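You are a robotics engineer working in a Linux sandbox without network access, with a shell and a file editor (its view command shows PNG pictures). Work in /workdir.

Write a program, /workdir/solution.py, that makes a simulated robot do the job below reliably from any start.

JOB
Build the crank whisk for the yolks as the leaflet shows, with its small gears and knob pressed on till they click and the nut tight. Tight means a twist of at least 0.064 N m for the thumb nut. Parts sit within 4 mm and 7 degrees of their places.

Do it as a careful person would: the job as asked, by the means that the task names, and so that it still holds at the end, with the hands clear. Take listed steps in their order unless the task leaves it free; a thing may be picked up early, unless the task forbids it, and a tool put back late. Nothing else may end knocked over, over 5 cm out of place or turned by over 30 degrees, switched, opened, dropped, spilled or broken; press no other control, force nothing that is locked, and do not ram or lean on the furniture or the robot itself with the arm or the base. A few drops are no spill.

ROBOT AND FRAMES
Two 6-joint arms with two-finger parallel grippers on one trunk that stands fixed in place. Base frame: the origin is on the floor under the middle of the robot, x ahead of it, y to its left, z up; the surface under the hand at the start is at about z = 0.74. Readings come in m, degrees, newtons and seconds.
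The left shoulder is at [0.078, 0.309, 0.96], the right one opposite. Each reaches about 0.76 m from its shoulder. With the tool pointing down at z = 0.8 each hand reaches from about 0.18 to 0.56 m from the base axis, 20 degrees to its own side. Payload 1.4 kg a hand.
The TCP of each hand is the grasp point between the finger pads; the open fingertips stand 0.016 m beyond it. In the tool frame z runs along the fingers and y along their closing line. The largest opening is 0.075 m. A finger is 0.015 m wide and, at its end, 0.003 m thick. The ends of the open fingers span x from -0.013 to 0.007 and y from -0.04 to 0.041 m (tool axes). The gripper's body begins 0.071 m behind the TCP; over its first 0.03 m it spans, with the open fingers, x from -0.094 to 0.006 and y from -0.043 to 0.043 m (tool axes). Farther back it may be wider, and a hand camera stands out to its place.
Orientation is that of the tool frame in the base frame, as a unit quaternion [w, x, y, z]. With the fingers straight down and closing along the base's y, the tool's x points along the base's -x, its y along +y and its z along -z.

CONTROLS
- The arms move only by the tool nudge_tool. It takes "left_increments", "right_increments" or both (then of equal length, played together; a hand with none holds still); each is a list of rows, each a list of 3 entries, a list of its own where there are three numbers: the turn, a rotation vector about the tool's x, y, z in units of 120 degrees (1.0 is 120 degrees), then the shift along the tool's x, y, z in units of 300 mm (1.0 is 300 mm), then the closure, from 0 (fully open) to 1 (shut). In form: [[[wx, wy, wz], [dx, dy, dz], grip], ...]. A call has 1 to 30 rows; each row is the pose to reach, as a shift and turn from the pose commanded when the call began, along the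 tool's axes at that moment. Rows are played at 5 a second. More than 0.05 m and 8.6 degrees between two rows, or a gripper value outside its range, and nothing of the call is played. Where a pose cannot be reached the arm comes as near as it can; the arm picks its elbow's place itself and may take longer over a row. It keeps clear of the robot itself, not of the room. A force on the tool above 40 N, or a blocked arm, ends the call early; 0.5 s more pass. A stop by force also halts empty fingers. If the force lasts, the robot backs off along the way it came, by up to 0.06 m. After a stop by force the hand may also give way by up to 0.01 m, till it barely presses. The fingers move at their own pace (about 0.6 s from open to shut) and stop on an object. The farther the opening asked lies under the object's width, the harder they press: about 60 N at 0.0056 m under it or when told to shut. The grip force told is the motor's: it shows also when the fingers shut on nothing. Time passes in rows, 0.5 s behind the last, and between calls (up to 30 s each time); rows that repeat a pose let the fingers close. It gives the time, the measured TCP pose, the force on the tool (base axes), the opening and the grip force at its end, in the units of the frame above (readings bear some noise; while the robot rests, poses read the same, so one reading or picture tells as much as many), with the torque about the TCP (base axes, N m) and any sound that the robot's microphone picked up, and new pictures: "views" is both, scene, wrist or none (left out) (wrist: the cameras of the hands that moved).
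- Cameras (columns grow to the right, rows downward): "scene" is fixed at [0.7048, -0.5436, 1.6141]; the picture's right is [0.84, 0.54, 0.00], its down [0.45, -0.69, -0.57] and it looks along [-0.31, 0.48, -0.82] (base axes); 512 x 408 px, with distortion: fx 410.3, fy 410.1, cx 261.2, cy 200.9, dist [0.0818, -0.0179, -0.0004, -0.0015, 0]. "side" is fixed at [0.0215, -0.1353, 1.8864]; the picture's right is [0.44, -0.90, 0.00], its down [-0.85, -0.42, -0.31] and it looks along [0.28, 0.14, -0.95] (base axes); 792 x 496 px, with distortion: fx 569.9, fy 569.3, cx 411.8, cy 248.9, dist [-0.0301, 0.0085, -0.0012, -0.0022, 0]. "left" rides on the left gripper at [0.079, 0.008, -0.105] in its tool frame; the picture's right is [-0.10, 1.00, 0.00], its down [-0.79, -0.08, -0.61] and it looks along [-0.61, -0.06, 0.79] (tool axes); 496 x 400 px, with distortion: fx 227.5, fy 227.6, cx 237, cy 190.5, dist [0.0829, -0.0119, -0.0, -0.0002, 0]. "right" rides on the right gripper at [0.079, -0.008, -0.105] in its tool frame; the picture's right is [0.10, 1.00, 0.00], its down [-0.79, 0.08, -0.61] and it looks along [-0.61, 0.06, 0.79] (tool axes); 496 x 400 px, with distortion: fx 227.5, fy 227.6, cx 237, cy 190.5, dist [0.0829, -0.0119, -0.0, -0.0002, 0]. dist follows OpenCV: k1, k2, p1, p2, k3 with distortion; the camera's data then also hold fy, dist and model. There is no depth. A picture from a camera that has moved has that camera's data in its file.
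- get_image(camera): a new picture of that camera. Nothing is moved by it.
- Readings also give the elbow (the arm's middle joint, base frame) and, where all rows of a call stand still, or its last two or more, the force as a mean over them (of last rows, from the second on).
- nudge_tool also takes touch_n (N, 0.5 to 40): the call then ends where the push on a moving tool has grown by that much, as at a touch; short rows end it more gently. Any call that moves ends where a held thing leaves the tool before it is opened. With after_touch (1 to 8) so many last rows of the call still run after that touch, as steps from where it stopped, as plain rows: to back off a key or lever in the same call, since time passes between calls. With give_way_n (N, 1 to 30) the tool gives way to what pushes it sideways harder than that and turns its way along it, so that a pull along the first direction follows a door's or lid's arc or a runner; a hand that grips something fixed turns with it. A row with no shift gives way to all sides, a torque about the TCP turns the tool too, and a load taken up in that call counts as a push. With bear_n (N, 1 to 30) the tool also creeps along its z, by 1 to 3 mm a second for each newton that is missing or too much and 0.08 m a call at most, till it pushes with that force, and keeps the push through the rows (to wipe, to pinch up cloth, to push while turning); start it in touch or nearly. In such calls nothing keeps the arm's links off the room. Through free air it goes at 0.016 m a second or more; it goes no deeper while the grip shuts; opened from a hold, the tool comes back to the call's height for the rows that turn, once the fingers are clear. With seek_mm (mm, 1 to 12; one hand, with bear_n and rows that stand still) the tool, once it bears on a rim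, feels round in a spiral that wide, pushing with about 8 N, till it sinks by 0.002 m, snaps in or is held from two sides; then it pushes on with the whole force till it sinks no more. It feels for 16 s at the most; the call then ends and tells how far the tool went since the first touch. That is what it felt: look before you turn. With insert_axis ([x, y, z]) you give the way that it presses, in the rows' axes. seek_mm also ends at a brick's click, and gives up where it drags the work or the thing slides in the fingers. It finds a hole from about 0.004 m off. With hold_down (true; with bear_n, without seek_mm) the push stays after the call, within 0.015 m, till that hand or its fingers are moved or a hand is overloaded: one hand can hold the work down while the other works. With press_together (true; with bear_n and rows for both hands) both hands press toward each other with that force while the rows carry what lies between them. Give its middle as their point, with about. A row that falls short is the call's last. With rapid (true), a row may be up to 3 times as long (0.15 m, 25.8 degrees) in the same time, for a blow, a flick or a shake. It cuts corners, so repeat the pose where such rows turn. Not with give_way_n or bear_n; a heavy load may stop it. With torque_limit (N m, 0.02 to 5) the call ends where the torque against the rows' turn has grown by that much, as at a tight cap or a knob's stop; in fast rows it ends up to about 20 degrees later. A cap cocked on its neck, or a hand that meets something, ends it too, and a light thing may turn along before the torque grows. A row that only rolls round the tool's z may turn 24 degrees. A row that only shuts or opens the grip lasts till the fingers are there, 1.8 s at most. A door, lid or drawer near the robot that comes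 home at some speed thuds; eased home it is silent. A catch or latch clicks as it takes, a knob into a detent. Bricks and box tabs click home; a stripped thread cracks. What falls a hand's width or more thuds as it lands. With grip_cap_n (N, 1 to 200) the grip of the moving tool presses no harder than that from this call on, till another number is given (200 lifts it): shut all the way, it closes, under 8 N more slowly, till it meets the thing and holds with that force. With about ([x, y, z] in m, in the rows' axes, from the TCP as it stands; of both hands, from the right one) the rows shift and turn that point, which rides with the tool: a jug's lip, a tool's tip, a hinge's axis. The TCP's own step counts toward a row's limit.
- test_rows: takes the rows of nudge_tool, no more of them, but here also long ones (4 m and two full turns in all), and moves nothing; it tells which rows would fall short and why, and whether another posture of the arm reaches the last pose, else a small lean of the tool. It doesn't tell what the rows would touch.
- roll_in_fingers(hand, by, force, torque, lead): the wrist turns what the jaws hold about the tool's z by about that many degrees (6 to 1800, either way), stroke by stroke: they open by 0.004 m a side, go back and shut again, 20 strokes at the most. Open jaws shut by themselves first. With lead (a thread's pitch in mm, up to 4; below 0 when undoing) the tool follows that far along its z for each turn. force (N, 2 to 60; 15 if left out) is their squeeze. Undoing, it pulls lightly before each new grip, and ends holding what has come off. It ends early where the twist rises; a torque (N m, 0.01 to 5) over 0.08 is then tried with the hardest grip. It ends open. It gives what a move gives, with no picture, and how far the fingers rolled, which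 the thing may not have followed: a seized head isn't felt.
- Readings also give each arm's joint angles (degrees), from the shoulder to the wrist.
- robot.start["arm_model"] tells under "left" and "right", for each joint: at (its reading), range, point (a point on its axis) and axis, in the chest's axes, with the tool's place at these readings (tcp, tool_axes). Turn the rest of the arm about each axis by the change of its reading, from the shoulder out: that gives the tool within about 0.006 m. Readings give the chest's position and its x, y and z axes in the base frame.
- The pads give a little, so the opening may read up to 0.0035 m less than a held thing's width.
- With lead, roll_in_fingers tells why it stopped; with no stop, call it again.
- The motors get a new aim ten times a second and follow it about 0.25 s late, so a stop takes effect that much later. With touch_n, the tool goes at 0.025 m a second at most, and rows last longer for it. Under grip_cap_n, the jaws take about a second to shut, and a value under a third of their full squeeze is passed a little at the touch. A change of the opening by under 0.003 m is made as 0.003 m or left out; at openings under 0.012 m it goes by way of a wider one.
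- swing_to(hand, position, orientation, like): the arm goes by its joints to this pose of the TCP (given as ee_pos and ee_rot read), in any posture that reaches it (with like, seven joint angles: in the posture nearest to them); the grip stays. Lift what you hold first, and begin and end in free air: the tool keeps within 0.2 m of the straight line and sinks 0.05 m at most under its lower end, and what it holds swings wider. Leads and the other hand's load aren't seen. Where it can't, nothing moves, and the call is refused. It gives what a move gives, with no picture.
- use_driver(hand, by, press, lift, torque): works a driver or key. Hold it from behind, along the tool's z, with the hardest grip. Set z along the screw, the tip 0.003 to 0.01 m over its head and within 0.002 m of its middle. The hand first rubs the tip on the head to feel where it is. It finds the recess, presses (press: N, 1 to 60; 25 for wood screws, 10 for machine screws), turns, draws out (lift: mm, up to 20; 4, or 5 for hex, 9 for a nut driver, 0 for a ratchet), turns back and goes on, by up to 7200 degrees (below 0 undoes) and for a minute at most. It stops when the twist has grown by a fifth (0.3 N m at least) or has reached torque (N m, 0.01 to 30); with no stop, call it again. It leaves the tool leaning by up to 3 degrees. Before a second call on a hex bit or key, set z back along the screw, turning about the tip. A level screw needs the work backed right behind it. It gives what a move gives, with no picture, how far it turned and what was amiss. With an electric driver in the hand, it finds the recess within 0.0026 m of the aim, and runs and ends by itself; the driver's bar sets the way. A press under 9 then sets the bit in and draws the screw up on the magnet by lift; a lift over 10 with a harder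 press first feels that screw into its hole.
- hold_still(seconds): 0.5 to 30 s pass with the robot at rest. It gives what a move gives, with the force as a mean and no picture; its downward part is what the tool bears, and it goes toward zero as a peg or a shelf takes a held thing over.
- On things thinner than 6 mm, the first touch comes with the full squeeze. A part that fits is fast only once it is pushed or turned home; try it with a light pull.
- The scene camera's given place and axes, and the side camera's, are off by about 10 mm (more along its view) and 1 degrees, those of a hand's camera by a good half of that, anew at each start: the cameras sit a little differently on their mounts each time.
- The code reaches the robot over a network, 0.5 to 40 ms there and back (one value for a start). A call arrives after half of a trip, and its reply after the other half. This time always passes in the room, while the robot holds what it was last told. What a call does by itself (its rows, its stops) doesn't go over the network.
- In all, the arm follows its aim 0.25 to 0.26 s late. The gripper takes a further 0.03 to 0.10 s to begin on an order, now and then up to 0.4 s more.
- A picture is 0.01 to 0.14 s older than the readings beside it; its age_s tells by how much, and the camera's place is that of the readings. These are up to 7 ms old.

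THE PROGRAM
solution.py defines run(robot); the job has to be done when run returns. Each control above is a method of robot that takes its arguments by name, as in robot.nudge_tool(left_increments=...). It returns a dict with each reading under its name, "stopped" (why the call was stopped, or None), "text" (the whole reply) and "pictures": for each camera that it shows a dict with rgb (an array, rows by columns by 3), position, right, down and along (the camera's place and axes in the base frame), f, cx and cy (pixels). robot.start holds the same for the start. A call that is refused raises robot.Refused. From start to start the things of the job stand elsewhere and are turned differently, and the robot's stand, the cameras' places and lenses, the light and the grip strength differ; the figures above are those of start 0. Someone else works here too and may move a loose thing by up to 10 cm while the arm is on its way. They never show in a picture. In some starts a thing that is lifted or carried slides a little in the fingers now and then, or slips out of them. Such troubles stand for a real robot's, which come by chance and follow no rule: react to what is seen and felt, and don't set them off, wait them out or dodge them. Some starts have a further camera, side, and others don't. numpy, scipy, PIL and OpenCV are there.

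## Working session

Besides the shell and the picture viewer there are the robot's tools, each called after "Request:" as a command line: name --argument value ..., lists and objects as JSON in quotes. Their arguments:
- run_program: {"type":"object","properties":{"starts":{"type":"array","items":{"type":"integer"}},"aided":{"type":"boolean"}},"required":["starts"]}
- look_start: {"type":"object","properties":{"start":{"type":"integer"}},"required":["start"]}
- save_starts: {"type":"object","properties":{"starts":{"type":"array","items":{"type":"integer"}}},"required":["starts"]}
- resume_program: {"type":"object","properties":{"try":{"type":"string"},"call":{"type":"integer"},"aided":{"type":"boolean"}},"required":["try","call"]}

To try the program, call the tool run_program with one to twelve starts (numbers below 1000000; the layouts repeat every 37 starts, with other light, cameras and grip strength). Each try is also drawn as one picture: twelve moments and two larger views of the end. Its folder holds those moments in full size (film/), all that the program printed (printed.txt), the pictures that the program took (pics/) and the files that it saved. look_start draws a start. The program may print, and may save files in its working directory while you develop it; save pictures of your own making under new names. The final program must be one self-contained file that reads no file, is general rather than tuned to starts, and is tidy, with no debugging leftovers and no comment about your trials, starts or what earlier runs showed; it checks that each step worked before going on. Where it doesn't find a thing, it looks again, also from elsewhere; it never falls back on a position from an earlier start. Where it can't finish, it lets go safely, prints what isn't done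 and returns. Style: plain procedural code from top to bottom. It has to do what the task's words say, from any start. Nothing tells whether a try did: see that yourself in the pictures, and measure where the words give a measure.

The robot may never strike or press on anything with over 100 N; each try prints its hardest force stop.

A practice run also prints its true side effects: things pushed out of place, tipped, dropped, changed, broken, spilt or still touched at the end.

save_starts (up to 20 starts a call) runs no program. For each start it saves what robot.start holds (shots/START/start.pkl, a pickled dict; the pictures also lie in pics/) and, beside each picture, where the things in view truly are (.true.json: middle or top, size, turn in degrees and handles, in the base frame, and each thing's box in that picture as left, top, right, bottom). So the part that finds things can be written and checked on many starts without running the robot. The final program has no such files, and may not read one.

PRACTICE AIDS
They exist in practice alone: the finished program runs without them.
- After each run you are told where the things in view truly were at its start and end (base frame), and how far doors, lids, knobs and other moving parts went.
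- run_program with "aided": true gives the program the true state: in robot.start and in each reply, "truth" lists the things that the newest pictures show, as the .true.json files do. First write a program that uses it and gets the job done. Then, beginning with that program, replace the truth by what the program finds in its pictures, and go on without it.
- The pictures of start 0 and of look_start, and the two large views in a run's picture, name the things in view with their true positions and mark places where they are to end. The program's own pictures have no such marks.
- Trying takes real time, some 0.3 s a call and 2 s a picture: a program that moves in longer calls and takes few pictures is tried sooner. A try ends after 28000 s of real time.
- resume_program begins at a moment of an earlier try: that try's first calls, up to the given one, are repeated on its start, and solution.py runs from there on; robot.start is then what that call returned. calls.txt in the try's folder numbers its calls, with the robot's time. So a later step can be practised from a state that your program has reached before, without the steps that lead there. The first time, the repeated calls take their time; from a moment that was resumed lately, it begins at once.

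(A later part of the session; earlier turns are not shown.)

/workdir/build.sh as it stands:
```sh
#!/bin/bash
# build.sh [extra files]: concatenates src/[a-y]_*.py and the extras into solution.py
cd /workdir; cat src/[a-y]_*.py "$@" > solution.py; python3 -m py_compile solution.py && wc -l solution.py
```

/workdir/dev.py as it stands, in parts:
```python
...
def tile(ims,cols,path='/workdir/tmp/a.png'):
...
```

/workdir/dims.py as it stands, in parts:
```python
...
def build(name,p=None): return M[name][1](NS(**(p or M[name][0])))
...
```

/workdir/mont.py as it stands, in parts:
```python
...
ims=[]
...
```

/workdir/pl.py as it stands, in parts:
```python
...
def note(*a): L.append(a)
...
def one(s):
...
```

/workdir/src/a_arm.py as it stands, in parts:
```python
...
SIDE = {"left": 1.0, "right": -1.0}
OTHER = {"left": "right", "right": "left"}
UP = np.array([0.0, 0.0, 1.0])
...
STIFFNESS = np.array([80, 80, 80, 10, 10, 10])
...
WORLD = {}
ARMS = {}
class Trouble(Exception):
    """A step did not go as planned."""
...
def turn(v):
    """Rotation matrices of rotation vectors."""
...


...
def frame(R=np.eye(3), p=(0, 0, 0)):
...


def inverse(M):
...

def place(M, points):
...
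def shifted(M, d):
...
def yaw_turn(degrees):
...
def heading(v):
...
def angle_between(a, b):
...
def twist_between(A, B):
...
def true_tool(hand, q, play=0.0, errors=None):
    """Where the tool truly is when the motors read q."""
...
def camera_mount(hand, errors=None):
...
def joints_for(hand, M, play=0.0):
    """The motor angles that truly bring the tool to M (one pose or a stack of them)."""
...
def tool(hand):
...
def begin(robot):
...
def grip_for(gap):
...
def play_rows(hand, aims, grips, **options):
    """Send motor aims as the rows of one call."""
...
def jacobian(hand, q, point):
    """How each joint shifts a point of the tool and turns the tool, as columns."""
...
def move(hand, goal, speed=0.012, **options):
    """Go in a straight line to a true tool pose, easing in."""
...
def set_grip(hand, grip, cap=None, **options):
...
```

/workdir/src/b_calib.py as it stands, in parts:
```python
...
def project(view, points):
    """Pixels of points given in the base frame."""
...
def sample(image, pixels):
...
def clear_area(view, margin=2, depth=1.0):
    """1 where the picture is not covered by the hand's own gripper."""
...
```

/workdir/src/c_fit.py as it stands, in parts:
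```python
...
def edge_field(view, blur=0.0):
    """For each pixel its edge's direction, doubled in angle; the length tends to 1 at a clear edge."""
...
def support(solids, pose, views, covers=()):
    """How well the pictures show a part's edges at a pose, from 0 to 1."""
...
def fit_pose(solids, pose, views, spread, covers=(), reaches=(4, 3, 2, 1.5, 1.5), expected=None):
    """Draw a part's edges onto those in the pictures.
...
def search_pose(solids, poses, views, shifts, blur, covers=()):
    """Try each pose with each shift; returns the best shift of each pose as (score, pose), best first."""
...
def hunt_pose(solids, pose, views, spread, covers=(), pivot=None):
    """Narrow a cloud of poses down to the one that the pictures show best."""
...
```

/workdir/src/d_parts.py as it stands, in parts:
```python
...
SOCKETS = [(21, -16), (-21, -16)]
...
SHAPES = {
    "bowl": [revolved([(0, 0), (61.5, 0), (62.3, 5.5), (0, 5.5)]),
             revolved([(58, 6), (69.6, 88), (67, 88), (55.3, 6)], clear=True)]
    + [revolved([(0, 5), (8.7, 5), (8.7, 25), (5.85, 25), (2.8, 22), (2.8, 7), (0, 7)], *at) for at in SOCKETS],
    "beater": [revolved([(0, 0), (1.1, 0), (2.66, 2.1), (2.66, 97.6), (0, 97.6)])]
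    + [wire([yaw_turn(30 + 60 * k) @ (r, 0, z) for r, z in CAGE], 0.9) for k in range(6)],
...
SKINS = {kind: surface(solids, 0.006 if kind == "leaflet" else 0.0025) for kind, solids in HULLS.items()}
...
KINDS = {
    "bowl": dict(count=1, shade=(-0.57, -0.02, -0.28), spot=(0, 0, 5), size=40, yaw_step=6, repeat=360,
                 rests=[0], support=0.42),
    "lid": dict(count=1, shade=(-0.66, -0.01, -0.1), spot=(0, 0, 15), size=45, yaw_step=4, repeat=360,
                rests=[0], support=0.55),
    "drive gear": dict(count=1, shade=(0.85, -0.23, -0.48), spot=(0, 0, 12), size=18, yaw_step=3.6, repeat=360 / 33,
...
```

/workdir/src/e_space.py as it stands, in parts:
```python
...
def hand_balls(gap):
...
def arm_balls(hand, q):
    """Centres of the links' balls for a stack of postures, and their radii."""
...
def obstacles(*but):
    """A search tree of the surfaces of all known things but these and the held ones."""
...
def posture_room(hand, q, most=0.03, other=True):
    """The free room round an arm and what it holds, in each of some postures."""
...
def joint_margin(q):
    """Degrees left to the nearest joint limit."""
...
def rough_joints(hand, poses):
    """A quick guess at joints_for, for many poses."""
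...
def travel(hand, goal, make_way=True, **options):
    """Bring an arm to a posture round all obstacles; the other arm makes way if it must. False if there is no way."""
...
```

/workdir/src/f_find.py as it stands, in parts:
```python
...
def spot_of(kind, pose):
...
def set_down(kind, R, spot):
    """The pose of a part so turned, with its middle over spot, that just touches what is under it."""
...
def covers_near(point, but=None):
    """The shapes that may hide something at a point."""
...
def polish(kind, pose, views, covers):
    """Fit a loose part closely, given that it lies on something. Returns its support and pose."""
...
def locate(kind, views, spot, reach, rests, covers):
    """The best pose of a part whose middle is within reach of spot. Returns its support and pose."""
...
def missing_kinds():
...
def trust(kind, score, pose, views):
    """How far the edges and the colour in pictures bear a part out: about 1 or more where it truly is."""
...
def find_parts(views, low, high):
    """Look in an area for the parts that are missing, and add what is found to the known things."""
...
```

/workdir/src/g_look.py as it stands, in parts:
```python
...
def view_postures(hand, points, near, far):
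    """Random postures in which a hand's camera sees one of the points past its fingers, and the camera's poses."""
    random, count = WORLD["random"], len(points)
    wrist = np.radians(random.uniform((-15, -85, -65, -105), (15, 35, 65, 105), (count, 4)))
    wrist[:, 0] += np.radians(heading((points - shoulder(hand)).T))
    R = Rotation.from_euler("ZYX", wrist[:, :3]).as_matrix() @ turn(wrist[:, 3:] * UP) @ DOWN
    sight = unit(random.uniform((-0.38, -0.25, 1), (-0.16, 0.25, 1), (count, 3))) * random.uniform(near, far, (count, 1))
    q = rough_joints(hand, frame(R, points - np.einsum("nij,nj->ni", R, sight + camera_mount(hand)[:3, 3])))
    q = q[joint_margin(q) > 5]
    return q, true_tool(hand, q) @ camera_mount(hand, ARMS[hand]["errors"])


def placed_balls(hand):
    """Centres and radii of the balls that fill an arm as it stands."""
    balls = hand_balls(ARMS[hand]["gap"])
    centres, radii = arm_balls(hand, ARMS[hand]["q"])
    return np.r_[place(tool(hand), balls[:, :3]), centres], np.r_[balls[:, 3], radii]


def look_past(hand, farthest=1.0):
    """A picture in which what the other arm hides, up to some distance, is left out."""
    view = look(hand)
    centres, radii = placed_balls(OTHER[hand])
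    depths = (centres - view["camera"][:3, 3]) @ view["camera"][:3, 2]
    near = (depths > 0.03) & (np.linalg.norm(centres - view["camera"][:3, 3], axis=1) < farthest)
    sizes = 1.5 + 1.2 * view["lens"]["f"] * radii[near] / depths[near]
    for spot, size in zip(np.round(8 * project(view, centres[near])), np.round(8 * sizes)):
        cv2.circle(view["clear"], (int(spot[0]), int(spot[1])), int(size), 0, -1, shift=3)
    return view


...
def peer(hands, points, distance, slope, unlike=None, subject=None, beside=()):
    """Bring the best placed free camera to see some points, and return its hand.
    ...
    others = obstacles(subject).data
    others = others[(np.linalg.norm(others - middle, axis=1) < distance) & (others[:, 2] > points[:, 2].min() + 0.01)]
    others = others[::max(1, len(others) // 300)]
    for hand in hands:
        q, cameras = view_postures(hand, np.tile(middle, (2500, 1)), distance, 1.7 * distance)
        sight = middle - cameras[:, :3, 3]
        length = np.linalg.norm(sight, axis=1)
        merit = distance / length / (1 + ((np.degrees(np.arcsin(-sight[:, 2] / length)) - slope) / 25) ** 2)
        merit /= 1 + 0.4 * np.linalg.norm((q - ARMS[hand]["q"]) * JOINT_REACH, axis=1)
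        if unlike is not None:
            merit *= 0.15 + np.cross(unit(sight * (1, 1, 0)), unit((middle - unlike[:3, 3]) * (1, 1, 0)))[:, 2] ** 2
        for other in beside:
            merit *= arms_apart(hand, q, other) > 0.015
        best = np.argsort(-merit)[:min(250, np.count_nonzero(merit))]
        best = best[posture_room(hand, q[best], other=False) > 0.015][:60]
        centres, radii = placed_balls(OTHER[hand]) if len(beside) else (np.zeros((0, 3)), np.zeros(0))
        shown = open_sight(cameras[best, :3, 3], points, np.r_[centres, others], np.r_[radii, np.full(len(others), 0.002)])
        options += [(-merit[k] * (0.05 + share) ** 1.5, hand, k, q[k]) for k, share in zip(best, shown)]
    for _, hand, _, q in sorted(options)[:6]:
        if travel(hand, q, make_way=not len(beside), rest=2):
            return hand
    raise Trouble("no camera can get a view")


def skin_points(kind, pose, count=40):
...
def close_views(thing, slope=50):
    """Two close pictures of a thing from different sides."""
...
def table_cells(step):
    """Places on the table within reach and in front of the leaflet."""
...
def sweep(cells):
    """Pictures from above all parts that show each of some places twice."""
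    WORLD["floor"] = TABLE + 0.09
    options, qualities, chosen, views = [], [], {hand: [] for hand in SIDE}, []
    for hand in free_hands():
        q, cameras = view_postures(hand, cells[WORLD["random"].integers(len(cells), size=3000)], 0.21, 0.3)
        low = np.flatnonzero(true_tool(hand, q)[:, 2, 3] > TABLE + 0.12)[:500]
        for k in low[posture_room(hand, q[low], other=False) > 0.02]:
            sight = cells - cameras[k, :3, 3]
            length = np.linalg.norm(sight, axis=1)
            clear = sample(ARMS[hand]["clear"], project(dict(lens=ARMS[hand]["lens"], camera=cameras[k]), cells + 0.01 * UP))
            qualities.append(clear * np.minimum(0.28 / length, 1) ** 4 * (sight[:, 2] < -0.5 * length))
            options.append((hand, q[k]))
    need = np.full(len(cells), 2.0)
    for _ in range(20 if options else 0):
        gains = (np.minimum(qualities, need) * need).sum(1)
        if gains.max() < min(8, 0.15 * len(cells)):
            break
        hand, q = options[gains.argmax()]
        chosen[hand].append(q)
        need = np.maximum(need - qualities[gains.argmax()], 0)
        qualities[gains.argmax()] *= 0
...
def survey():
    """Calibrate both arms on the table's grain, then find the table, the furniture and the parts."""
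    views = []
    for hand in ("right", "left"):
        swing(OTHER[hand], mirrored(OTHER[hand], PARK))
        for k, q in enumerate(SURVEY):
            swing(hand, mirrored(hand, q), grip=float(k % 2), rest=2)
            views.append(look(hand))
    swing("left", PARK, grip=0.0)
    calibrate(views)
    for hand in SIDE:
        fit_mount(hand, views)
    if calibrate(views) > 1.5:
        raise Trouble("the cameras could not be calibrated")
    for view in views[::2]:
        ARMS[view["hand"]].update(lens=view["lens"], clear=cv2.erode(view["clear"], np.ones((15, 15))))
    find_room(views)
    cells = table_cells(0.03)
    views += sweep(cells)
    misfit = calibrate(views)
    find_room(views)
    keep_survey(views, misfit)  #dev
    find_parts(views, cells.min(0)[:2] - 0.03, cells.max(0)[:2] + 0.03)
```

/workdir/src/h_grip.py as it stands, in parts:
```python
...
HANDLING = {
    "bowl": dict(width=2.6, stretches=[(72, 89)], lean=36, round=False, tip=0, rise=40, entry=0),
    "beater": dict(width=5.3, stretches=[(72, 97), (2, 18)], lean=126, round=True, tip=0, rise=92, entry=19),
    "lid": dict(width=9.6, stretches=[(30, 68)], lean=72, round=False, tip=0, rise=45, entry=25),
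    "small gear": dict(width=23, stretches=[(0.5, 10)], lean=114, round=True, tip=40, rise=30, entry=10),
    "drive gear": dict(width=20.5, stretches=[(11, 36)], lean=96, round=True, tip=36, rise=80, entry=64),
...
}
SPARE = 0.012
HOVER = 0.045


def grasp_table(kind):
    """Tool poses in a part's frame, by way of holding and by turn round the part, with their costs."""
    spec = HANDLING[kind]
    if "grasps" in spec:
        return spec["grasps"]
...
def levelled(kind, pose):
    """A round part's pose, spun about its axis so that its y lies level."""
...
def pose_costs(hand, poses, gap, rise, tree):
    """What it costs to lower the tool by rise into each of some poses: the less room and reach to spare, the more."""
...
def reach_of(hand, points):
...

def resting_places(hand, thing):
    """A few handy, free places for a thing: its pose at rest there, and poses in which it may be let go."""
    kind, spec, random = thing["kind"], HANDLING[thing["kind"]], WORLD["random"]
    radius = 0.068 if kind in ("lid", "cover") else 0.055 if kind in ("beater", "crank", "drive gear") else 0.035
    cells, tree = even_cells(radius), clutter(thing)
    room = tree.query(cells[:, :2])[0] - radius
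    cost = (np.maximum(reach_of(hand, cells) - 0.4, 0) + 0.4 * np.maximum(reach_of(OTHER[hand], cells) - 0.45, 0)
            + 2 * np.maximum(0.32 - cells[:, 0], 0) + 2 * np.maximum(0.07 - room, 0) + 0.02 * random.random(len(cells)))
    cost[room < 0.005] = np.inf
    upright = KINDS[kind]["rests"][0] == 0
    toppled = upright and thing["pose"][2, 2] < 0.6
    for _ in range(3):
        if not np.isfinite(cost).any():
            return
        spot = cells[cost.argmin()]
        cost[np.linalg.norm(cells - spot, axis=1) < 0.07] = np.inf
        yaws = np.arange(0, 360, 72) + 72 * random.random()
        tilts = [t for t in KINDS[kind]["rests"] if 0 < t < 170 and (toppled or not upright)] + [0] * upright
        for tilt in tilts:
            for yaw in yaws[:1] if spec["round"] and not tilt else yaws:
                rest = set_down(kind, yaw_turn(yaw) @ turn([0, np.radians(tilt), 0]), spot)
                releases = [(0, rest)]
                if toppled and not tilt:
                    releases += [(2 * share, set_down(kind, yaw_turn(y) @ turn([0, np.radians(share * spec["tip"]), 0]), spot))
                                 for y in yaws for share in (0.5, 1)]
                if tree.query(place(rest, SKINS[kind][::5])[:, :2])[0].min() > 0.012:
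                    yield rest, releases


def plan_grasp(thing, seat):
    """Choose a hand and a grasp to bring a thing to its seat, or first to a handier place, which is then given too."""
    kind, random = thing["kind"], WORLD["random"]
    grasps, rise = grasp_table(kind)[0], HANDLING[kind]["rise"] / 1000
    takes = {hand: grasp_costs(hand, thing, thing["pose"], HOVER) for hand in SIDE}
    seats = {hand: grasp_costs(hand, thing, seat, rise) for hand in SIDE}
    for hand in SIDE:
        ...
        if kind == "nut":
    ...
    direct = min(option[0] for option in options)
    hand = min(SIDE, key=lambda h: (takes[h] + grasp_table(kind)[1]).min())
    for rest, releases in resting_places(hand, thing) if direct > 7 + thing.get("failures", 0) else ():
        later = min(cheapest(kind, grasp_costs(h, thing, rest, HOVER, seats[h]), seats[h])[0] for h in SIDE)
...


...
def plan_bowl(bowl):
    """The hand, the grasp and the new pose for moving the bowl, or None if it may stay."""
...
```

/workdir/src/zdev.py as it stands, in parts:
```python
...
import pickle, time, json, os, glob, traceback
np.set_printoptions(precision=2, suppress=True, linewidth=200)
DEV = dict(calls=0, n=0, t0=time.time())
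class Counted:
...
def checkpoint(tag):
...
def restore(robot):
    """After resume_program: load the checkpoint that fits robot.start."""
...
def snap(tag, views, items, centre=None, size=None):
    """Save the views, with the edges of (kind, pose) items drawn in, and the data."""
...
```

```bash
cd /workdir; python3 - <<'E'
s=open('src/h_grip.py').read()
s=s.replace('''def resting_places(hand, thing):
    """A few handy, free places for a thing: its pose at rest there, and poses in which it may be let go."""''','''def resting_places(hand, then, thing):
    """A few free places for a thing, handy for one hand and then for the next: its pose at rest in each,
    and the poses in which it may be let go there, with their extra costs."""''')
s=s.replace('''(np.maximum(reach_of(hand, cells) - 0.4, 0) + 0.4 * np.maximum(reach_of(OTHER[hand], cells) - 0.45, 0)''','''(np.maximum(reach_of(hand, cells) - 0.45, 0) + 1.3 * np.maximum(reach_of(then, cells) - 0.42, 0)''')
s=s.replace('''    hand = min(SIDE, key=lambda h: (takes[h] + grasp_table(kind)[1]).min())
    for rest, releases in resting_places(hand, thing) if''','''    hand, then = (min(SIDE, key=lambda h: (costs[h] + grasp_table(kind)[1]).min()) for costs in (takes, seats))
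    for rest, releases in resting_places(hand, then, thing) if''')
open('src/h_grip.py','w').write(s)
s=open('src/g_look.py').read()
s=s.replace('''def placed_balls(hand):
    """Centres and radii of the balls that fill an arm as it stands."""
    balls = hand_balls(ARMS[hand]["gap"])
    centres, radii = arm_balls(hand, ARMS[hand]["q"])
    return np.r_[place(tool(hand), balls[:, :3]), centres], np.r_[balls[:, 3], radii]
''','''def placed_balls(hand, q):
    """Centres and radii of the balls that fill an arm in a posture."""
    balls = hand_balls(ARMS[hand]["gap"])
    centres, radii = arm_balls(hand, q)
    return np.r_[place(true_tool(hand, q), balls[:, :3]), centres], np.r_[balls[:, 3], radii]
''').replace('placed_balls(OTHER[hand])\n','placed_balls(OTHER[hand], ARMS[OTHER[hand]]["q"])\n').replace('placed_balls(OTHER[hand]) if','placed_balls(OTHER[hand], beside[0]) if')
open('src/g_look.py','w').write(s)
E
cat > src/i_carry.py <<'E'


def forget(thing):
    WORLD["things"][:] = [other for other in WORLD["things"] if other is not thing]


def seek(around=None):
    """Search for the missing parts: first near a place, if one is given, then all over the table."""
    for radius in ((0.17, 2, 2) if around is not None else (2, 2)):
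        if not missing_kinds():
            return
        cells = table_cells(0.03)
        if radius < 1:
            cells = cells[np.linalg.norm((cells - around)[:, :2], axis=1) < radius]
        if len(cells):
            find_parts(sweep(cells), cells.min(0)[:2] - 0.03, cells.max(0)[:2] + 0.03)
        note("seek", radius, missing_kinds())  #dev


def inspect(thing):
    """Fit a loose part anew in close pictures. If it is not there it is sought, and False is returned."""
    kind, spot = thing["kind"], spot_of(thing["kind"], thing["pose"])
    views, covers = close_views(thing), covers_near(spot, thing)
    fits = [polish(kind, thing["pose"], views, covers)]
    if fits[0][0] < 1.3 * KINDS[kind]["support"] or len(KINDS[kind]["rests"]) > 1:
        fits.append(locate(kind, views, spot, 0.03 if thing.get("unsettled") else 0.008, KINDS[kind]["rests"], covers))
    score, pose = max(fits, key=lambda fit: fit[0])
    thing.update(pose=pose, trust=trust(kind, score, pose, views), unsettled=False)
    note("inspect", kind, [round(f[0], 2) for f in fits], "trust", thing["trust"], "moved", 1000 * (spot_of(kind, pose) - spot), "tilt", angle_between(pose[:3, 2], UP))  #dev
    snap("inspect " + kind, views, [(kind, pose)])  #dev
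    if thing["trust"] < 0.75:
        forget(thing)
        seek(spot)
        return None
    return views


def go_to(hand, goal, **options):
    if not travel(hand, joints_for(hand, goal), **options):
        raise Trouble(f"the {hand} hand finds no way")


def settle(hand, goal, tolerance=0.0006):
    """Bring the tool exactly to a pose in free air."""
    for _ in range(4):
        if move(hand, goal)["stopped"]:
            raise Trouble(f"the {hand} hand was stopped: {WORLD['reply']['stopped']}")
        if np.linalg.norm((tool(hand) - goal)[:3, 3]) < tolerance:
            break


def lower(hand, goal, heights, slack=0.003, speed=0.006):
    """Go down to a pose by way of some heights over it. False if something holds the tool up."""
    for height in heights:
        reply = move(hand, shifted(goal, UP * height), speed, free=False)
        if reply["stopped"] or tool(hand)[2, 3] > goal[2, 3] + height + slack:
            note("held up at", height, 1000 * (tool(hand) - goal)[:3, 3])  #dev
            return False
    return True


def lift(hand, height):
    """Go straight up as far as the arm allows, by height at the most."""
    poses = shifted(np.tile(tool(hand), (8, 1, 1)), np.arange(1, 9)[:, None] * UP * height / 8)
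    count = np.cumprod(joint_margin(joints_for(hand, poses)) > 0.5).sum()
    return move(hand, poses[max(count, 1) - 1], 0.01)


def let_go(hand):
    """Open the fingers a little and leave what they held where it is."""
    arm = ARMS[hand]
    thing = arm["held"]
    thing["pose"] = tool(hand) @ arm["hold"]
    set_grip(hand, grip_for(HANDLING[thing["kind"]]["width"] / 1000 + SPARE))
    arm["held"] = None


def still_held(hand):
    arm = ARMS[hand]
    width = HANDLING[arm["held"]["kind"]]["width"] / 1000
    return min(0.4 * width - 0.0012, width - 0.006) < arm["gap"] < width + 0.005 and arm["gap"] >= width - 0.0048


def pick(hand, thing, grasp, views):
    """Take a thing with a grasp, after a last look from above it, and lift it."""
    arm, kind = ARMS[hand], thing["kind"]
    set_grip(hand, grip_for(HANDLING[kind]["width"] / 1000 + SPARE))
    go_to(hand, shifted(thing["pose"] @ grasp, UP * HOVER), rest=2)
    last, covers = [look_past(hand)], covers_near(thing["pose"][:3, 3], thing)
    pose = fit_pose(SHAPES[kind], thing["pose"], last + views, [1, 1, 0.3, 1, 1, 1], covers, (3, 2, 1.5))
    score = support(SHAPES[kind], fit_pose(SHAPES[kind], pose, last, [1, 1, 1, 1, 1, 1], covers, (3, 2)), last, covers)
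    note("hover", kind, score / KINDS[kind]["support"], 1000 * (pose - thing["pose"])[:3, 3])  #dev
    snap("hover " + kind, last, [(kind, pose)])  #dev
    if score < 0.5 * KINDS[kind]["support"]:
        raise Trouble(f"the {kind} is no longer where it was")
    thing["pose"], goal = pose, pose @ grasp
    if not lower(hand, goal, (0.025, 0.008)):
        raise Trouble(f"something is in the way to the {kind}")
    settle(hand, shifted(goal, UP * 0.008), 0.001)
    if not lower(hand, goal, (0,), speed=0.004):
        raise Trouble(f"the fingers do not get round the {kind}")
    set_grip(hand, 1.0)
    hold = inverse(tool(hand)) @ pose
    centred = (inverse(grasp) - hold)[1, 3]
    arm.update(held=thing, hold=shifted(hold, (0, centred, 0)))
    note("gripped", kind, "gap", 1000 * arm["gap"], arm["squeeze"], "off", 1000 * (tool(hand) - goal)[:3, 3])  #dev
    thing["unsettled"] = True
    if not still_held(hand) or lift(hand, HOVER)["stopped"] or not still_held(hand):
        raise Trouble(f"the {kind} is not in the fingers")


def put(hand, pose):
    """Set what a hand holds down in a pose."""
    arm = ARMS[hand]
    thing = arm["held"]
    kind, gap = thing["kind"], HANDLING[thing["kind"]]["width"] / 1000 + SPARE
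    spins = frame(turn(np.radians(np.arange(0, 360, 10) if HANDLING[kind]["round"] else np.zeros(1))[:, None] * UP))
    goals = levelled(kind, pose) @ spins @ inverse(levelled_hold(kind, arm["hold"]))
    costs = pose_costs(hand, goals, gap, HOVER, obstacles()) + 4 * goals[:, 2, 1] ** 2
    goal = goals[np.where(np.isfinite(costs), costs, 100 + goals[:, 2, 2] - joint_margin(rough_joints(hand, goals))).argmin()]
    go_to(hand, shifted(goal, UP * HOVER))
    lower(hand, goal, (0.02, 0.006)) and lower(hand, goal, (-0.001,), speed=0.003)
    note("put", kind, 1000 * (tool(hand) - goal)[:3, 3], "gap", 1000 * arm["gap"])  #dev
    let_go(hand)
    if 1 < angle_between(pose[:3, 2], UP) < 45:
        thing["pose"] = set_down(kind, np.eye(3), spot_of(kind, thing["pose"]))
    lift(hand, HOVER + 0.02)


def levelled_hold(kind, hold):
    """A round part's hold, spun about its axis so that its y lies along the closing line."""
    if not HANDLING[kind]["round"]:
        return hold
    return hold @ frame(yaw_turn(heading(hold[1, :2]) - 90))
E
cat > src/j_seat.py <<'E'


def in_mm(x, y, z, yaw=0.0):
    return frame(yaw_turn(yaw), np.array([x, y, z]) / 1000)


def built(kind=None):
    return [thing for thing in WORLD["things"] if thing.get("built") and kind in (None, thing["kind"])]


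def move_whisk(base, pose):
    """Note that one part of the whisk stands in a new pose, and all the others with it."""
    change = pose @ inverse(base["pose"])
    for thing in built():
        thing["pose"] = change @ thing["pose"]


def sight_base(base, views):
    """Fit a part of the whisk anew, and correct each camera's place by it. Returns how well it shows."""
    solids, covers = SHAPES[base["kind"]], covers_near(base["pose"][:3, 3], base)
    before = base["pose"]  #dev
    move_whisk(base, fit_pose(solids, base["pose"], views, [2, 2, 0.5, 0.2, 0.2, 2], covers))
    shifts = []  #dev
    for view in views:
        seen = fit_pose(solids, base["pose"], [view], [0.7, 0.7, 0.7, 0.1, 0.1, 0.1], covers, (2, 1.5))
        view["camera"] = base["pose"] @ inverse(seen) @ view["camera"]
        shifts.append((1000 * (seen - base["pose"])[:3, 3]).round(1).tolist())  #dev
    score = support(solids, base["pose"], views, covers) / KINDS[base["kind"]]["support"]
    note("  base", base["kind"], score, twist_between(before, base["pose"]) * np.r_[[1000] * 3, [57.3] * 3], shifts)  #dev
    return score


def fit_hold(hand, views, doubt):
    """Fit how a hand holds its part; doubt is how many mm it may have slid. Returns how well it shows."""
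    arm, back = ARMS[hand], inverse(tool(hand))
    kind, hold = arm["held"]["kind"], arm["hold"]
    solids = SHAPES[kind]
    covers = [(shape, back @ pose) for shape, pose in covers_near(tool(hand)[:3, 3], arm["held"])]
    for view in views:
        edge_field(view)
    views = [dict(view, camera=back @ view["camera"]) for view in views]
    for _ in range(2 if doubt > 1 else 0):
        hold = hunt_pose(solids, hold, views, [doubt, 0.6, doubt, 1.5, 2 * doubt, 1.5], covers, 0.01 * UP)
        if KINDS[kind]["repeat"] < 360:
            hold = search_pose(solids, hold @ frame(spins(kind)), views, np.zeros((1, 3)), 0.0)[0][1]
    hold = fit_pose(solids, hold, views, [1.5, 1.5, 1.5, 2, 3, 2], covers, (3, 2, 1.5, 1.5))
    score = support(solids, hold, views, covers) / KINDS[kind]["support"]
    note("  hold", kind, score, twist_between(arm["hold"], hold) * np.r_[[1000] * 3, [57.3] * 3])  #dev
    arm["hold"], arm["held"]["pose"] = hold, tool(hand) @ hold
    return score


def seat_goal(hand, base, seat):
    """The tool pose that brings the held part home; a round part keeps its present turn."""
    arm = ARMS[hand]
    pose = base["pose"] @ seat
    if HANDLING[arm["held"]["kind"]]["round"]:
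        pose = pose @ frame(yaw_turn(heading((inverse(pose) @ tool(hand) @ arm["hold"])[:2, 0])))
    return pose @ inverse(arm["hold"])


def sight_seat(hand, base, doubt):
    """Measure the whisk and the held part with both cameras."""
    arm, watcher = ARMS[hand], OTHER[hand]
    thing = arm["held"]
    thing["pose"] = tool(hand) @ arm["hold"]
    eye = (tool(watcher) @ camera_mount(watcher))[:3, 3]
    views = [look_past(hand), look_past(watcher, np.linalg.norm(tool(hand)[:3, 3] - eye) + 0.012)]
    scores = sight_base(base, views), fit_hold(hand, views, doubt)
    snap("seat " + thing["kind"], views, [(thing["kind"], thing["pose"]), (base["kind"], base["pose"])], thing["pose"][:3, 3] + UP * 0.005, 0.16 if thing["kind"] in ("lid", "cover") else 0.09)  #dev
    return scores


def line_up(hand, base, seat):
    """Carry the held part to just over its seat, with the other hand's camera watching."""
    arm = ARMS[hand]
    thing, spec = arm["held"], HANDLING[arm["held"]["kind"]]
    kind, rise, entry = thing["kind"], spec["rise"] / 1000, spec["entry"] / 1000 + 0.004
    turns = frame(turn(np.radians(np.arange(0, 360, 10) if spec["round"] else np.zeros(1))[:, None] * UP))
    goals = base["pose"] @ seat @ turns @ inverse(arm["hold"])
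    costs = pose_costs(hand, goals, spec["width"] / 1000 + SPARE, rise, obstacles())
    goal = goals[np.where(np.isfinite(costs), costs, 100 - joint_margin(rough_joints(hand, goals))).argmin()]
    go_to(hand, shifted(goal, UP * rise))
    near = shifted(goal, UP * entry)
    points = skin_points(kind, near @ arm["hold"], 80)
    points = np.r_[points[np.argsort(points[:, 2])[:50]], [(base["pose"] @ seat)[:3, 3] + UP * (entry - 0.004)] * 15]
    beside = [joints_for(hand, pose) for pose in (near, goal, shifted(goal, UP * rise))]
    peer([OTHER[hand]], points, 0.14 + 0.45 * np.ptp(SKINS[kind], axis=0).max(), 30, near @ camera_mount(hand), thing, beside)
    if min(sight_seat(hand, base, 2.5)) < 0.5:
        raise Trouble(f"the {kind} or its seat is not where it should be")
    settle(hand, shifted(seat_goal(hand, base, seat), UP * rise), 0.001)
    if not lower(hand, seat_goal(hand, base, seat), np.arange(entry, rise, 0.025)[::-1]):
        raise Trouble(f"something is in the way of the {kind}")
    for _ in range(3):
        settle(hand, shifted(seat_goal(hand, base, seat), UP * entry))
        sight_seat(hand, base, 1)
        miss = twist_between(tool(hand) @ arm["hold"], shifted(seat_goal(hand, base, seat), UP * entry) @ arm["hold"])
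        note("  miss", miss * np.r_[[1000] * 3, [57.3] * 3])  #dev
        if np.linalg.norm(miss[:2]) < 0.001 and np.linalg.norm(miss[3:]) < 0.02:
            break
    settle(hand, shifted(seat_goal(hand, base, seat), UP * entry))


def press(hand, goal, force, rows=5):
    """Push down toward a pose with some force, at the held part if there is one."""
    arm = ARMS[hand]
    point = (goal @ arm["hold"])[:3, 3] if arm["held"] is not None else goal[:3, 3]
    aim = joints_for(hand, goal) + arm["sag"] + jacobian(hand, arm["q"], point)[:3].T @ (-force * UP) / STIFFNESS
    return play_rows(hand, list(np.linspace(arm["aim"], aim, rows + 1)[1:]) + [aim], [arm["grip"]] * (rows + 1))
E
cat > src/exp7.py <<'E'

def fetch(kind, base, seat):
    for _ in range(5):
        thing = [t for t in WORLD['things'] if t['kind'] == kind and not t.get('built')][0]
        views = inspect(thing)
        if not views: continue
        hand, grasp, release = plan_grasp(thing, base['pose'] @ seat)
        pick(hand, thing, grasp, views)
        if release is None: return hand, thing
        put(hand, release); thing['shifts'] = thing.get('shifts', 0) + 1
def off(hand, goal): return (1000 * (tool(hand) - goal)[:3, 3]).round(1)
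def steps():
    bowl = [t for t in WORLD['things'] if t['kind'] == 'bowl'][0]
    if not bowl.get('built'):
        views = inspect(bowl); plan = plan_bowl(bowl)
        if plan:
            pick(plan[0], bowl, plan[1], views); put(plan[0], plan[2]); inspect(bowl)
        bowl['built'] = True; checkpoint('bowl')
    for S in SOCKETS[len(built('beater')):]:
        seat = in_mm(*S, 6); hand, thing = fetch('beater', bowl, seat); line_up(hand, bowl, seat); checkpoint('over')
        goal = seat_goal(hand, bowl, seat)
        for h in (16, 12, 8, 4, 0, -3):
            move(hand, shifted(goal, UP * h / 1000), .002, free=False); note('down', h, off(hand, goal))
            if off(hand, goal)[2] > h + 5: break
        sight_seat(hand, bowl, 1); note('rel', (inverse(bowl['pose']) @ thing['pose'])[:3, 2:].T * [[57.3], [1000]])
        let_go(hand); lift(hand, .04); thing['built'] = True
        V = close_views(thing, 35); sight_base(bowl, V); thing['pose'] = fit_pose(SHAPES['beater'], thing['pose'], V, [2, 2, 3, 2, 2, 10], covers_near(thing['pose'][:3, 3], thing))
        note('rel', (inverse(bowl['pose']) @ thing['pose'])[:3, 2:].T * [[57.3], [1000]]); snap('check', V, [('beater', thing['pose']), ('bowl', bowl['pose'])]); checkpoint('beater')
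def run(robot):
    robot = Counted(robot); begin(robot)
    if not restore(robot): survey(); checkpoint('survey')
    try: steps()
    except Exception: note(traceback.format_exc())
E
./build.sh src/zdev.py src/exp7.py
```

```text
2035 solution.py
```

Request:
run_program --starts '[1,23]' --aided true

```text
start 1: the program ran to its end; ended at 247 s after 110 calls; force stops 0; side effects: whisk bowl is still touched; picture: runs/011_start1/film.png
truly, at the start (base frame, m): beating bowl middle [0.448, 0.18, 0.784], turned -90.0 degrees; wire beater middle [0.385, 0.33, 0.763], turned -52.0 degrees; wire beater middle [0.498, 0.318, 0.755], turned 114.0 degrees; gear lid middle [0.464, 0.582, 0.789], turned -121.0 degrees; drive gear middle [0.583, -0.228, 0.776], turned -87.0 degrees; gear cover middle [0.328, -0.139, 0.767], turned 59.0 degrees; crank arm middle [0.596, 0.23, 0.75], turned 154.0 degrees; small gear middle [0.419, 0.002, 0.758], turned 6.0 degrees; small gear middle [0.347, 0.231, 0.748], turned 96.0 degrees; thumb nut middle [0.407, 0.073, 0.747], turned -14.0 degrees; crank knob middle [0.557, -0.032, 0.762], turned 161.0 degrees; beater board middle [0.482, 0.467, 0.753], turned -71.0 degrees; gear board middle [0.478, -0.132, 0.745], turned -100.0 degrees
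truly, at the end (base frame, m): beating bowl middle [0.448, 0.18, 0.784], turned -90.0 degrees; wire beater middle [0.385, 0.33, 0.763], turned -52.0 degrees; wire beater middle [0.498, 0.318, 0.755], turned 114.0 degrees; gear lid middle [0.464, 0.582, 0.789], turned -121.0 degrees; drive gear middle [0.583, -0.228, 0.776], turned -87.0 degrees; gear cover middle [0.328, -0.139, 0.767], turned 59.0 degrees; crank arm middle [0.596, 0.23, 0.75], turned 154.0 degrees; small gear middle [0.419, 0.002, 0.758], turned 6.0 degrees; small gear middle [0.347, 0.231, 0.748], turned 96.0 degrees; thumb nut middle [0.407, 0.073, 0.747], turned -14.0 degrees; crank knob middle [0.557, -0.032, 0.762], turned 161.0 degrees; beater board middle [0.482, 0.467, 0.753], turned -71.0 degrees; gear board middle [0.478, -0.132, 0.745], turned -100.0 degrees; whisk leaflet middle [0.79, 0.154, 0.873], turned -94.0 degrees

start 23: the program ran to its end; ended at 200 s after 102 calls; force stops 0; side effects: none; picture: runs/011_start23/film.png
truly, at the start (base frame, m): beating bowl middle [0.392, 0.131, 0.784], turned -77.0 degrees; wire beater middle [0.332, 0.245, 0.755], turned 80.0 degrees; wire beater middle [0.607, 0.186, 0.755], turned -119.0 degrees; gear lid middle [0.46, 0.497, 0.789], turned -175.0 degrees; drive gear middle [0.553, -0.239, 0.776], turned -58.0 degrees; gear cover middle [0.539, -0.075, 0.767], turned 167.0 degrees; crank arm middle [0.253, -0.128, 0.757], turned 0.0 degrees; small gear middle [0.271, -0.062, 0.758], turned -79.0 degrees; small gear middle [0.364, -0.063, 0.758], turned 48.0 degrees; thumb nut middle [0.249, 0.022, 0.747], turned -176.0 degrees; crank knob middle [0.4, -0.386, 0.752], turned 64.0 degrees; beater board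 middle [0.39, 0.434, 0.753], turned -85.0 degrees; gear board middle [0.43, -0.176, 0.745], turned -85.0 degrees
truly, at the end (base frame, m): beating bowl middle [0.46, 0.166, 0.784], turned -77.0 degrees; wire beater middle [0.332, 0.245, 0.755], turned 80.0 degrees; wire beater middle [0.607, 0.186, 0.755], turned -119.0 degrees; gear lid middle [0.46, 0.497, 0.789], turned -175.0 degrees; drive gear middle [0.553, -0.239, 0.776], turned -58.0 degrees; gear cover middle [0.539, -0.075, 0.767], turned 167.0 degrees; crank arm middle [0.253, -0.128, 0.757], turned 0.0 degrees; small gear middle [0.271, -0.062, 0.758], turned -79.0 degrees; small gear middle [0.364, -0.063, 0.758], turned 48.0 degrees; thumb nut middle [0.249, 0.022, 0.747], turned -176.0 degrees; crank knob middle [0.4, -0.386, 0.752], turned 64.0 degrees; gear board middle [0.43, -0.176, 0.745], turned -85.0 degrees; whisk leaflet middle [0.764, 0.117, 0.873], turned -89.0 degrees
```

```bash
cd /workdir; cat runs/011_start1/log.txt | cut -c1-260; cat runs/011_start23/log.txt | cut -c1-260; python3 mont.py tmp/a.png 1 1 runs/011_start*/s*.jpg; wc -l src/[a-z]_*.py src/zdev.py
```

```text
[99 27s] survey 48 0.251
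[100 76s] CHECKPOINT survey
[104 78s] inspect bowl [np.float64(0.47), np.float64(0.48)] trust 1.117 moved [-0.17 -0.81  0.2 ] tilt 0.2
[109 79s] hover bowl 1.283 [0.23 0.02 0.08]
[110 79s] held up at 0.025 [ 1.51 -0.46 28.83]
[110 79s] Traceback (most recent call last):
  File "solution.py", line 2034, in run
    try: steps()
         ~~~~~^^
  File "solution.py", line 2019, in steps
    pick(plan[0], bowl, plan[1], views); put(plan[0], plan[2]); inspect(bowl)
    ~~~~^^^^^^^^^^^^^^^^^^^^^^^^^^^^^^^
  File "solution.py", line 1797, in pick
    raise Trouble(f"something is in the way to the {kind}")
<run_path>.Trouble: something is in the way to the bowl

[101 29s] survey 48 0.221
[102 82s] CHECKPOINT survey
[102 82s] Traceback (most recent call last):
  File "solution.py", line 2034, in run
    try: steps()
         ~~~~~^^
  File "solution.py", line 2015, in steps
    bowl = [t for t in WORLD['things'] if t['kind'] == 'bowl'][0]
           ~~~~~~~~~~~~~~~~~~~~~~~~~~~~~~~~~~~~~~~~~~~~~~~~~~~^^^
IndexError: list index out of range

   305 src/a_arm.py
   239 src/b_calib.py
   236 src/c_fit.py
    98 src/d_parts.py
   171 src/e_space.py
   286 src/f_find.py
   168 src/g_look.py
   196 src/h_grip.py
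   134 src/i_carry.py
   109 src/j_seat.py
    60 src/zdev.py
  2002 total
```

View /workdir/tmp/a.png

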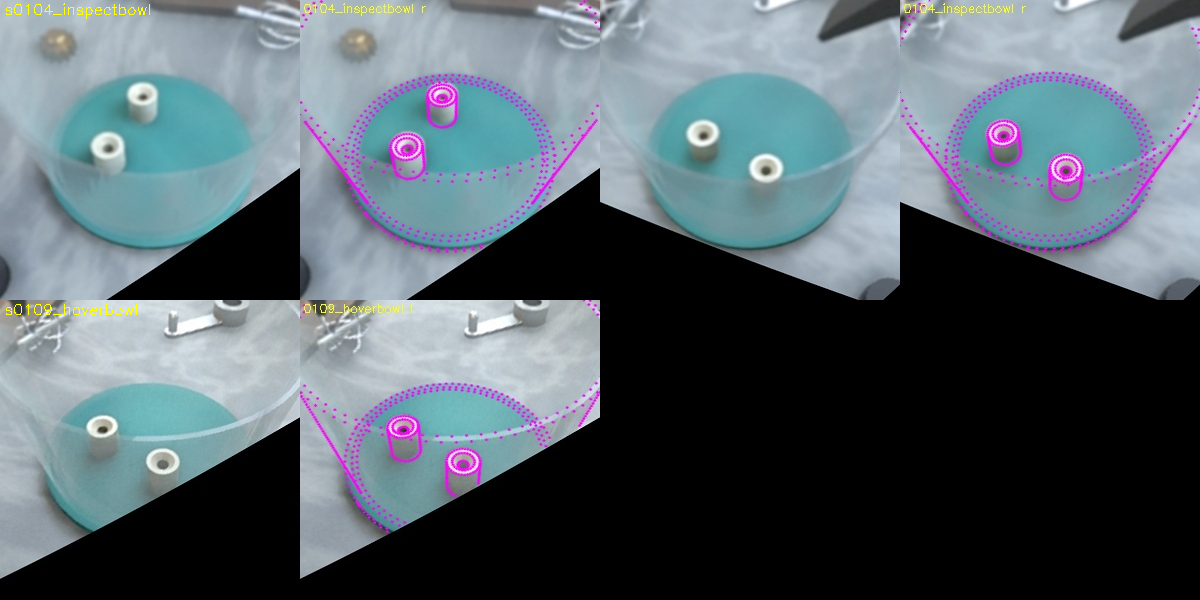

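```bash
cd /workdir; python3 - <<'E'
import re
s=open('src/g_look.py').read()
s=s.replace('random.uniform((-0.38, -0.25, 1), (-0.16, 0.25, 1), (count, 3))','random.uniform((-0.65, -0.4, 1), (-0.17, 0.4, 1), (count, 3))')
s=s.replace('''def placed_balls(''','''def in_picture(hand, cameras, points, gap):
    """For each pose of a hand's camera, which points lie in its picture clear of the fingers."""
    view = ARMS[hand]["view"]
    own = (points - cameras[:, None, :3, 3]) @ cameras[:, :3, :3]
    return sample(clear_area(dict(view, gap=gap), 8), project(dict(lens=view["lens"], camera=np.eye(4)), own))


def placed_balls(''')
s=s.replace('''        merit /= 1 + 0.4 *''','''        merit *= in_picture(hand, cameras, points, ARMS[hand]["gap"]).mean(1) ** 3
        merit /= 1 + 0.4 *''')
s=s.replace('''        for k in low[posture_room(hand, q[low], other=False) > 0.02]:
            sight = cells - cameras[k, :3, 3]
            length = np.linalg.norm(sight, axis=1)
            clear = sample(ARMS[hand]["clear"], project(dict(lens=ARMS[hand]["lens"], camera=cameras[k]), cells + 0.01 * UP))
            qualities.append(clear * np.minimum(0.28 / length, 1) ** 4 * (sight[:, 2] < -0.5 * length))
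            options.append((hand, q[k]))
''','''        low = low[posture_room(hand, q[low], other=False) > 0.02]
        sight = cells - cameras[low, None, :3, 3]
        length = np.linalg.norm(sight, axis=-1)
        clear = in_picture(hand, cameras[low], cells + 0.01 * UP, 0.075)
        qualities += list(clear * np.minimum(0.28 / length, 1) ** 4 * (sight[..., 2] < -0.5 * length))
        options += [(hand, posture) for posture in q[low]]
''')
s=s.replace('''    for view in views[::2]:
        ARMS[view["hand"]].update(lens=view["lens"], clear=cv2.erode(view["clear"], np.ones((15, 15))))
''','''    for view in views:
        ARMS[view["hand"]]["view"] = {key: view[key] for key in ("lens", "rgb", "tool", "camera")}
''')
s=s.replace('''    for view in views:
        ARMS[view["hand"]]["view"] = {key: view[key] for key in ("lens", "rgb", "tool", "camera")}
''','''    for view in views:
        mount = camera_mount(view["hand"], ARMS[view["hand"]]["errors"])
        ARMS[view["hand"]]["view"] = dict(lens=view["lens"], rgb=view["rgb"], tool=np.eye(4), camera=mount)
''')
open('src/g_look.py','w').write(s)
s=open('src/h_grip.py').read()
s=s.replace('SPARE = 0.012\n','').replace('''HOVER = 0.045
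''','''HOVER = 0.045


def opening(kind):
    """How wide the fingers open to take a part or to let it go."""
    return {"bowl": 0.03, "beater": 0.02}.get(kind, HANDLING[kind]["width"] / 1000 + 0.012)
''')
s=s.replace('spec["width"] / 1000 + SPARE','opening(kind)').replace('HANDLING[kind]["width"] / 1000 + SPARE','opening(kind)')
open('src/h_grip.py','w').write(s)
for f in ('src/i_carry.py','src/j_seat.py'):
    s=open(f).read()
    s=s.replace('spec["width"] / 1000 + SPARE','opening(kind)').replace('HANDLING[kind]["width"] / 1000 + SPARE','opening(kind)').replace('HANDLING[thing["kind"]]["width"] / 1000 + SPARE','opening(thing["kind"])')
    open(f,'w').write(s)
s=open('src/exp7.py').read()
s=s.replace("survey(); checkpoint","survey(); seek(); checkpoint")
open('src/exp7.py','w').write(s)
s=open('src/zdev.py').read()
s=s.replace("np.set_printoptions(precision=2, suppress=True, linewidth=200)","np.set_printoptions(precision=2, suppress=True, linewidth=200, legacy='1.25')")
open('src/zdev.py','w').write(s)
E
grep -n SPARE src/[a-y]_*.py; ./build.sh src/zdev.py src/exp7.py
cat > L <<'E'
#!/bin/bash
# L run-glob [from-call]: show logs
for d in /workdir/runs/$1; do echo "== $(basename $d)"; awk -v n=${2:-0} '{if ($0 ~ /^\[/) {split(substr($1,2),a," "); on=(a[1]+0>=n)}; if (on) print}' $d/log.txt | sed -E 's/ +/ /g; s/\[ /[/g' | cut -c1-${W:-220}; done
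E
chmod +x L
```

```text
2048 solution.py
```

Request:
run_program --starts '[1,23]' --aided true

```text
start 1: the program ran to its end; ended at 270 s after 121 calls; force stops 0; side effects: whisk bowl is still touched; picture: runs/012_start1/film.png
truly, at the start (base frame, m): beating bowl middle [0.448, 0.18, 0.784], turned -90.0 degrees; wire beater middle [0.385, 0.33, 0.763], turned -52.0 degrees; wire beater middle [0.498, 0.318, 0.755], turned 114.0 degrees; gear lid middle [0.464, 0.582, 0.789], turned -121.0 degrees; drive gear middle [0.583, -0.228, 0.776], turned -87.0 degrees; gear cover middle [0.328, -0.139, 0.767], turned 59.0 degrees; crank arm middle [0.596, 0.23, 0.75], turned 154.0 degrees; small gear middle [0.419, 0.002, 0.758], turned 6.0 degrees; small gear middle [0.347, 0.231, 0.748], turned 96.0 degrees; thumb nut middle [0.407, 0.073, 0.747], turned -14.0 degrees; crank knob middle [0.557, -0.032, 0.762], turned 161.0 degrees; beater board middle [0.482, 0.467, 0.753], turned -71.0 degrees; gear board middle [0.478, -0.132, 0.745], turned -100.0 degrees
truly, at the end (base frame, m): beating bowl middle [0.44, 0.204, 0.808], turned 128.0 degrees; wire beater middle [0.385, 0.33, 0.763], turned -52.0 degrees; wire beater middle [0.498, 0.318, 0.755], turned 114.0 degrees; gear lid middle [0.464, 0.582, 0.789], turned -121.0 degrees; drive gear middle [0.583, -0.228, 0.776], turned -87.0 degrees; gear cover middle [0.328, -0.139, 0.767], turned 59.0 degrees; crank arm middle [0.596, 0.23, 0.75], turned 154.0 degrees; small gear middle [0.419, 0.002, 0.758], turned 6.0 degrees; small gear middle [0.347, 0.231, 0.748], turned 96.0 degrees; thumb nut middle [0.407, 0.073, 0.747], turned -14.0 degrees; crank knob middle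 [0.557, -0.032, 0.762], turned 161.0 degrees; beater board middle [0.482, 0.467, 0.753], turned -71.0 degrees; gear board middle [0.478, -0.132, 0.745], turned -100.0 degrees; whisk leaflet middle [0.79, 0.154, 0.873], turned -94.0 degrees

start 23: the program ran to its end; ended at 376 s after 177 calls; force stops 0; side effects: none; picture: runs/012_start23/film.png
truly, at the start (base frame, m): beating bowl middle [0.392, 0.131, 0.784], turned -77.0 degrees; wire beater middle [0.332, 0.245, 0.755], turned 80.0 degrees; wire beater middle [0.607, 0.186, 0.755], turned -119.0 degrees; gear lid middle [0.46, 0.497, 0.789], turned -175.0 degrees; drive gear middle [0.553, -0.239, 0.776], turned -58.0 degrees; gear cover middle [0.539, -0.075, 0.767], turned 167.0 degrees; crank arm middle [0.253, -0.128, 0.757], turned 0.0 degrees; small gear middle [0.271, -0.062, 0.758], turned -79.0 degrees; small gear middle [0.364, -0.063, 0.758], turned 48.0 degrees; thumb nut middle [0.249, 0.022, 0.747], turned -176.0 degrees; crank knob middle [0.4, -0.386, 0.752], turned 64.0 degrees; beater board middle [0.39, 0.434, 0.753], turned -85.0 degrees; gear board middle [0.43, -0.176, 0.745], turned -85.0 degrees
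truly, at the end (base frame, m): beating bowl middle [0.382, 0.075, 0.784], turned -177.0 degrees; wire beater middle [0.332, 0.245, 0.755], turned 80.0 degrees; wire beater middle [0.465, 0.142, 0.767], turned -109.0 degrees; gear lid middle [0.46, 0.497, 0.789], turned -175.0 degrees; drive gear middle [0.553, -0.239, 0.776], turned -58.0 degrees; gear cover middle [0.539, -0.075, 0.767], turned 167.0 degrees; crank arm middle [0.253, -0.128, 0.757], turned 0.0 degrees; small gear middle [0.271, -0.062, 0.758], turned -79.0 degrees; small gear middle [0.364, -0.063, 0.758], turned 48.0 degrees; thumb nut middle [0.249, 0.022, 0.747], turned -176.0 degrees; crank knob middle [0.4, -0.386, 0.752], turned 64.0 degrees; beater board middle [0.39, 0.434, 0.753], turned -85.0 degrees; gear board middle [0.43, -0.176, 0.745], turned -85.0 degrees; whisk leaflet middle [0.764, 0.117, 0.873], turned -89.0 degrees
```

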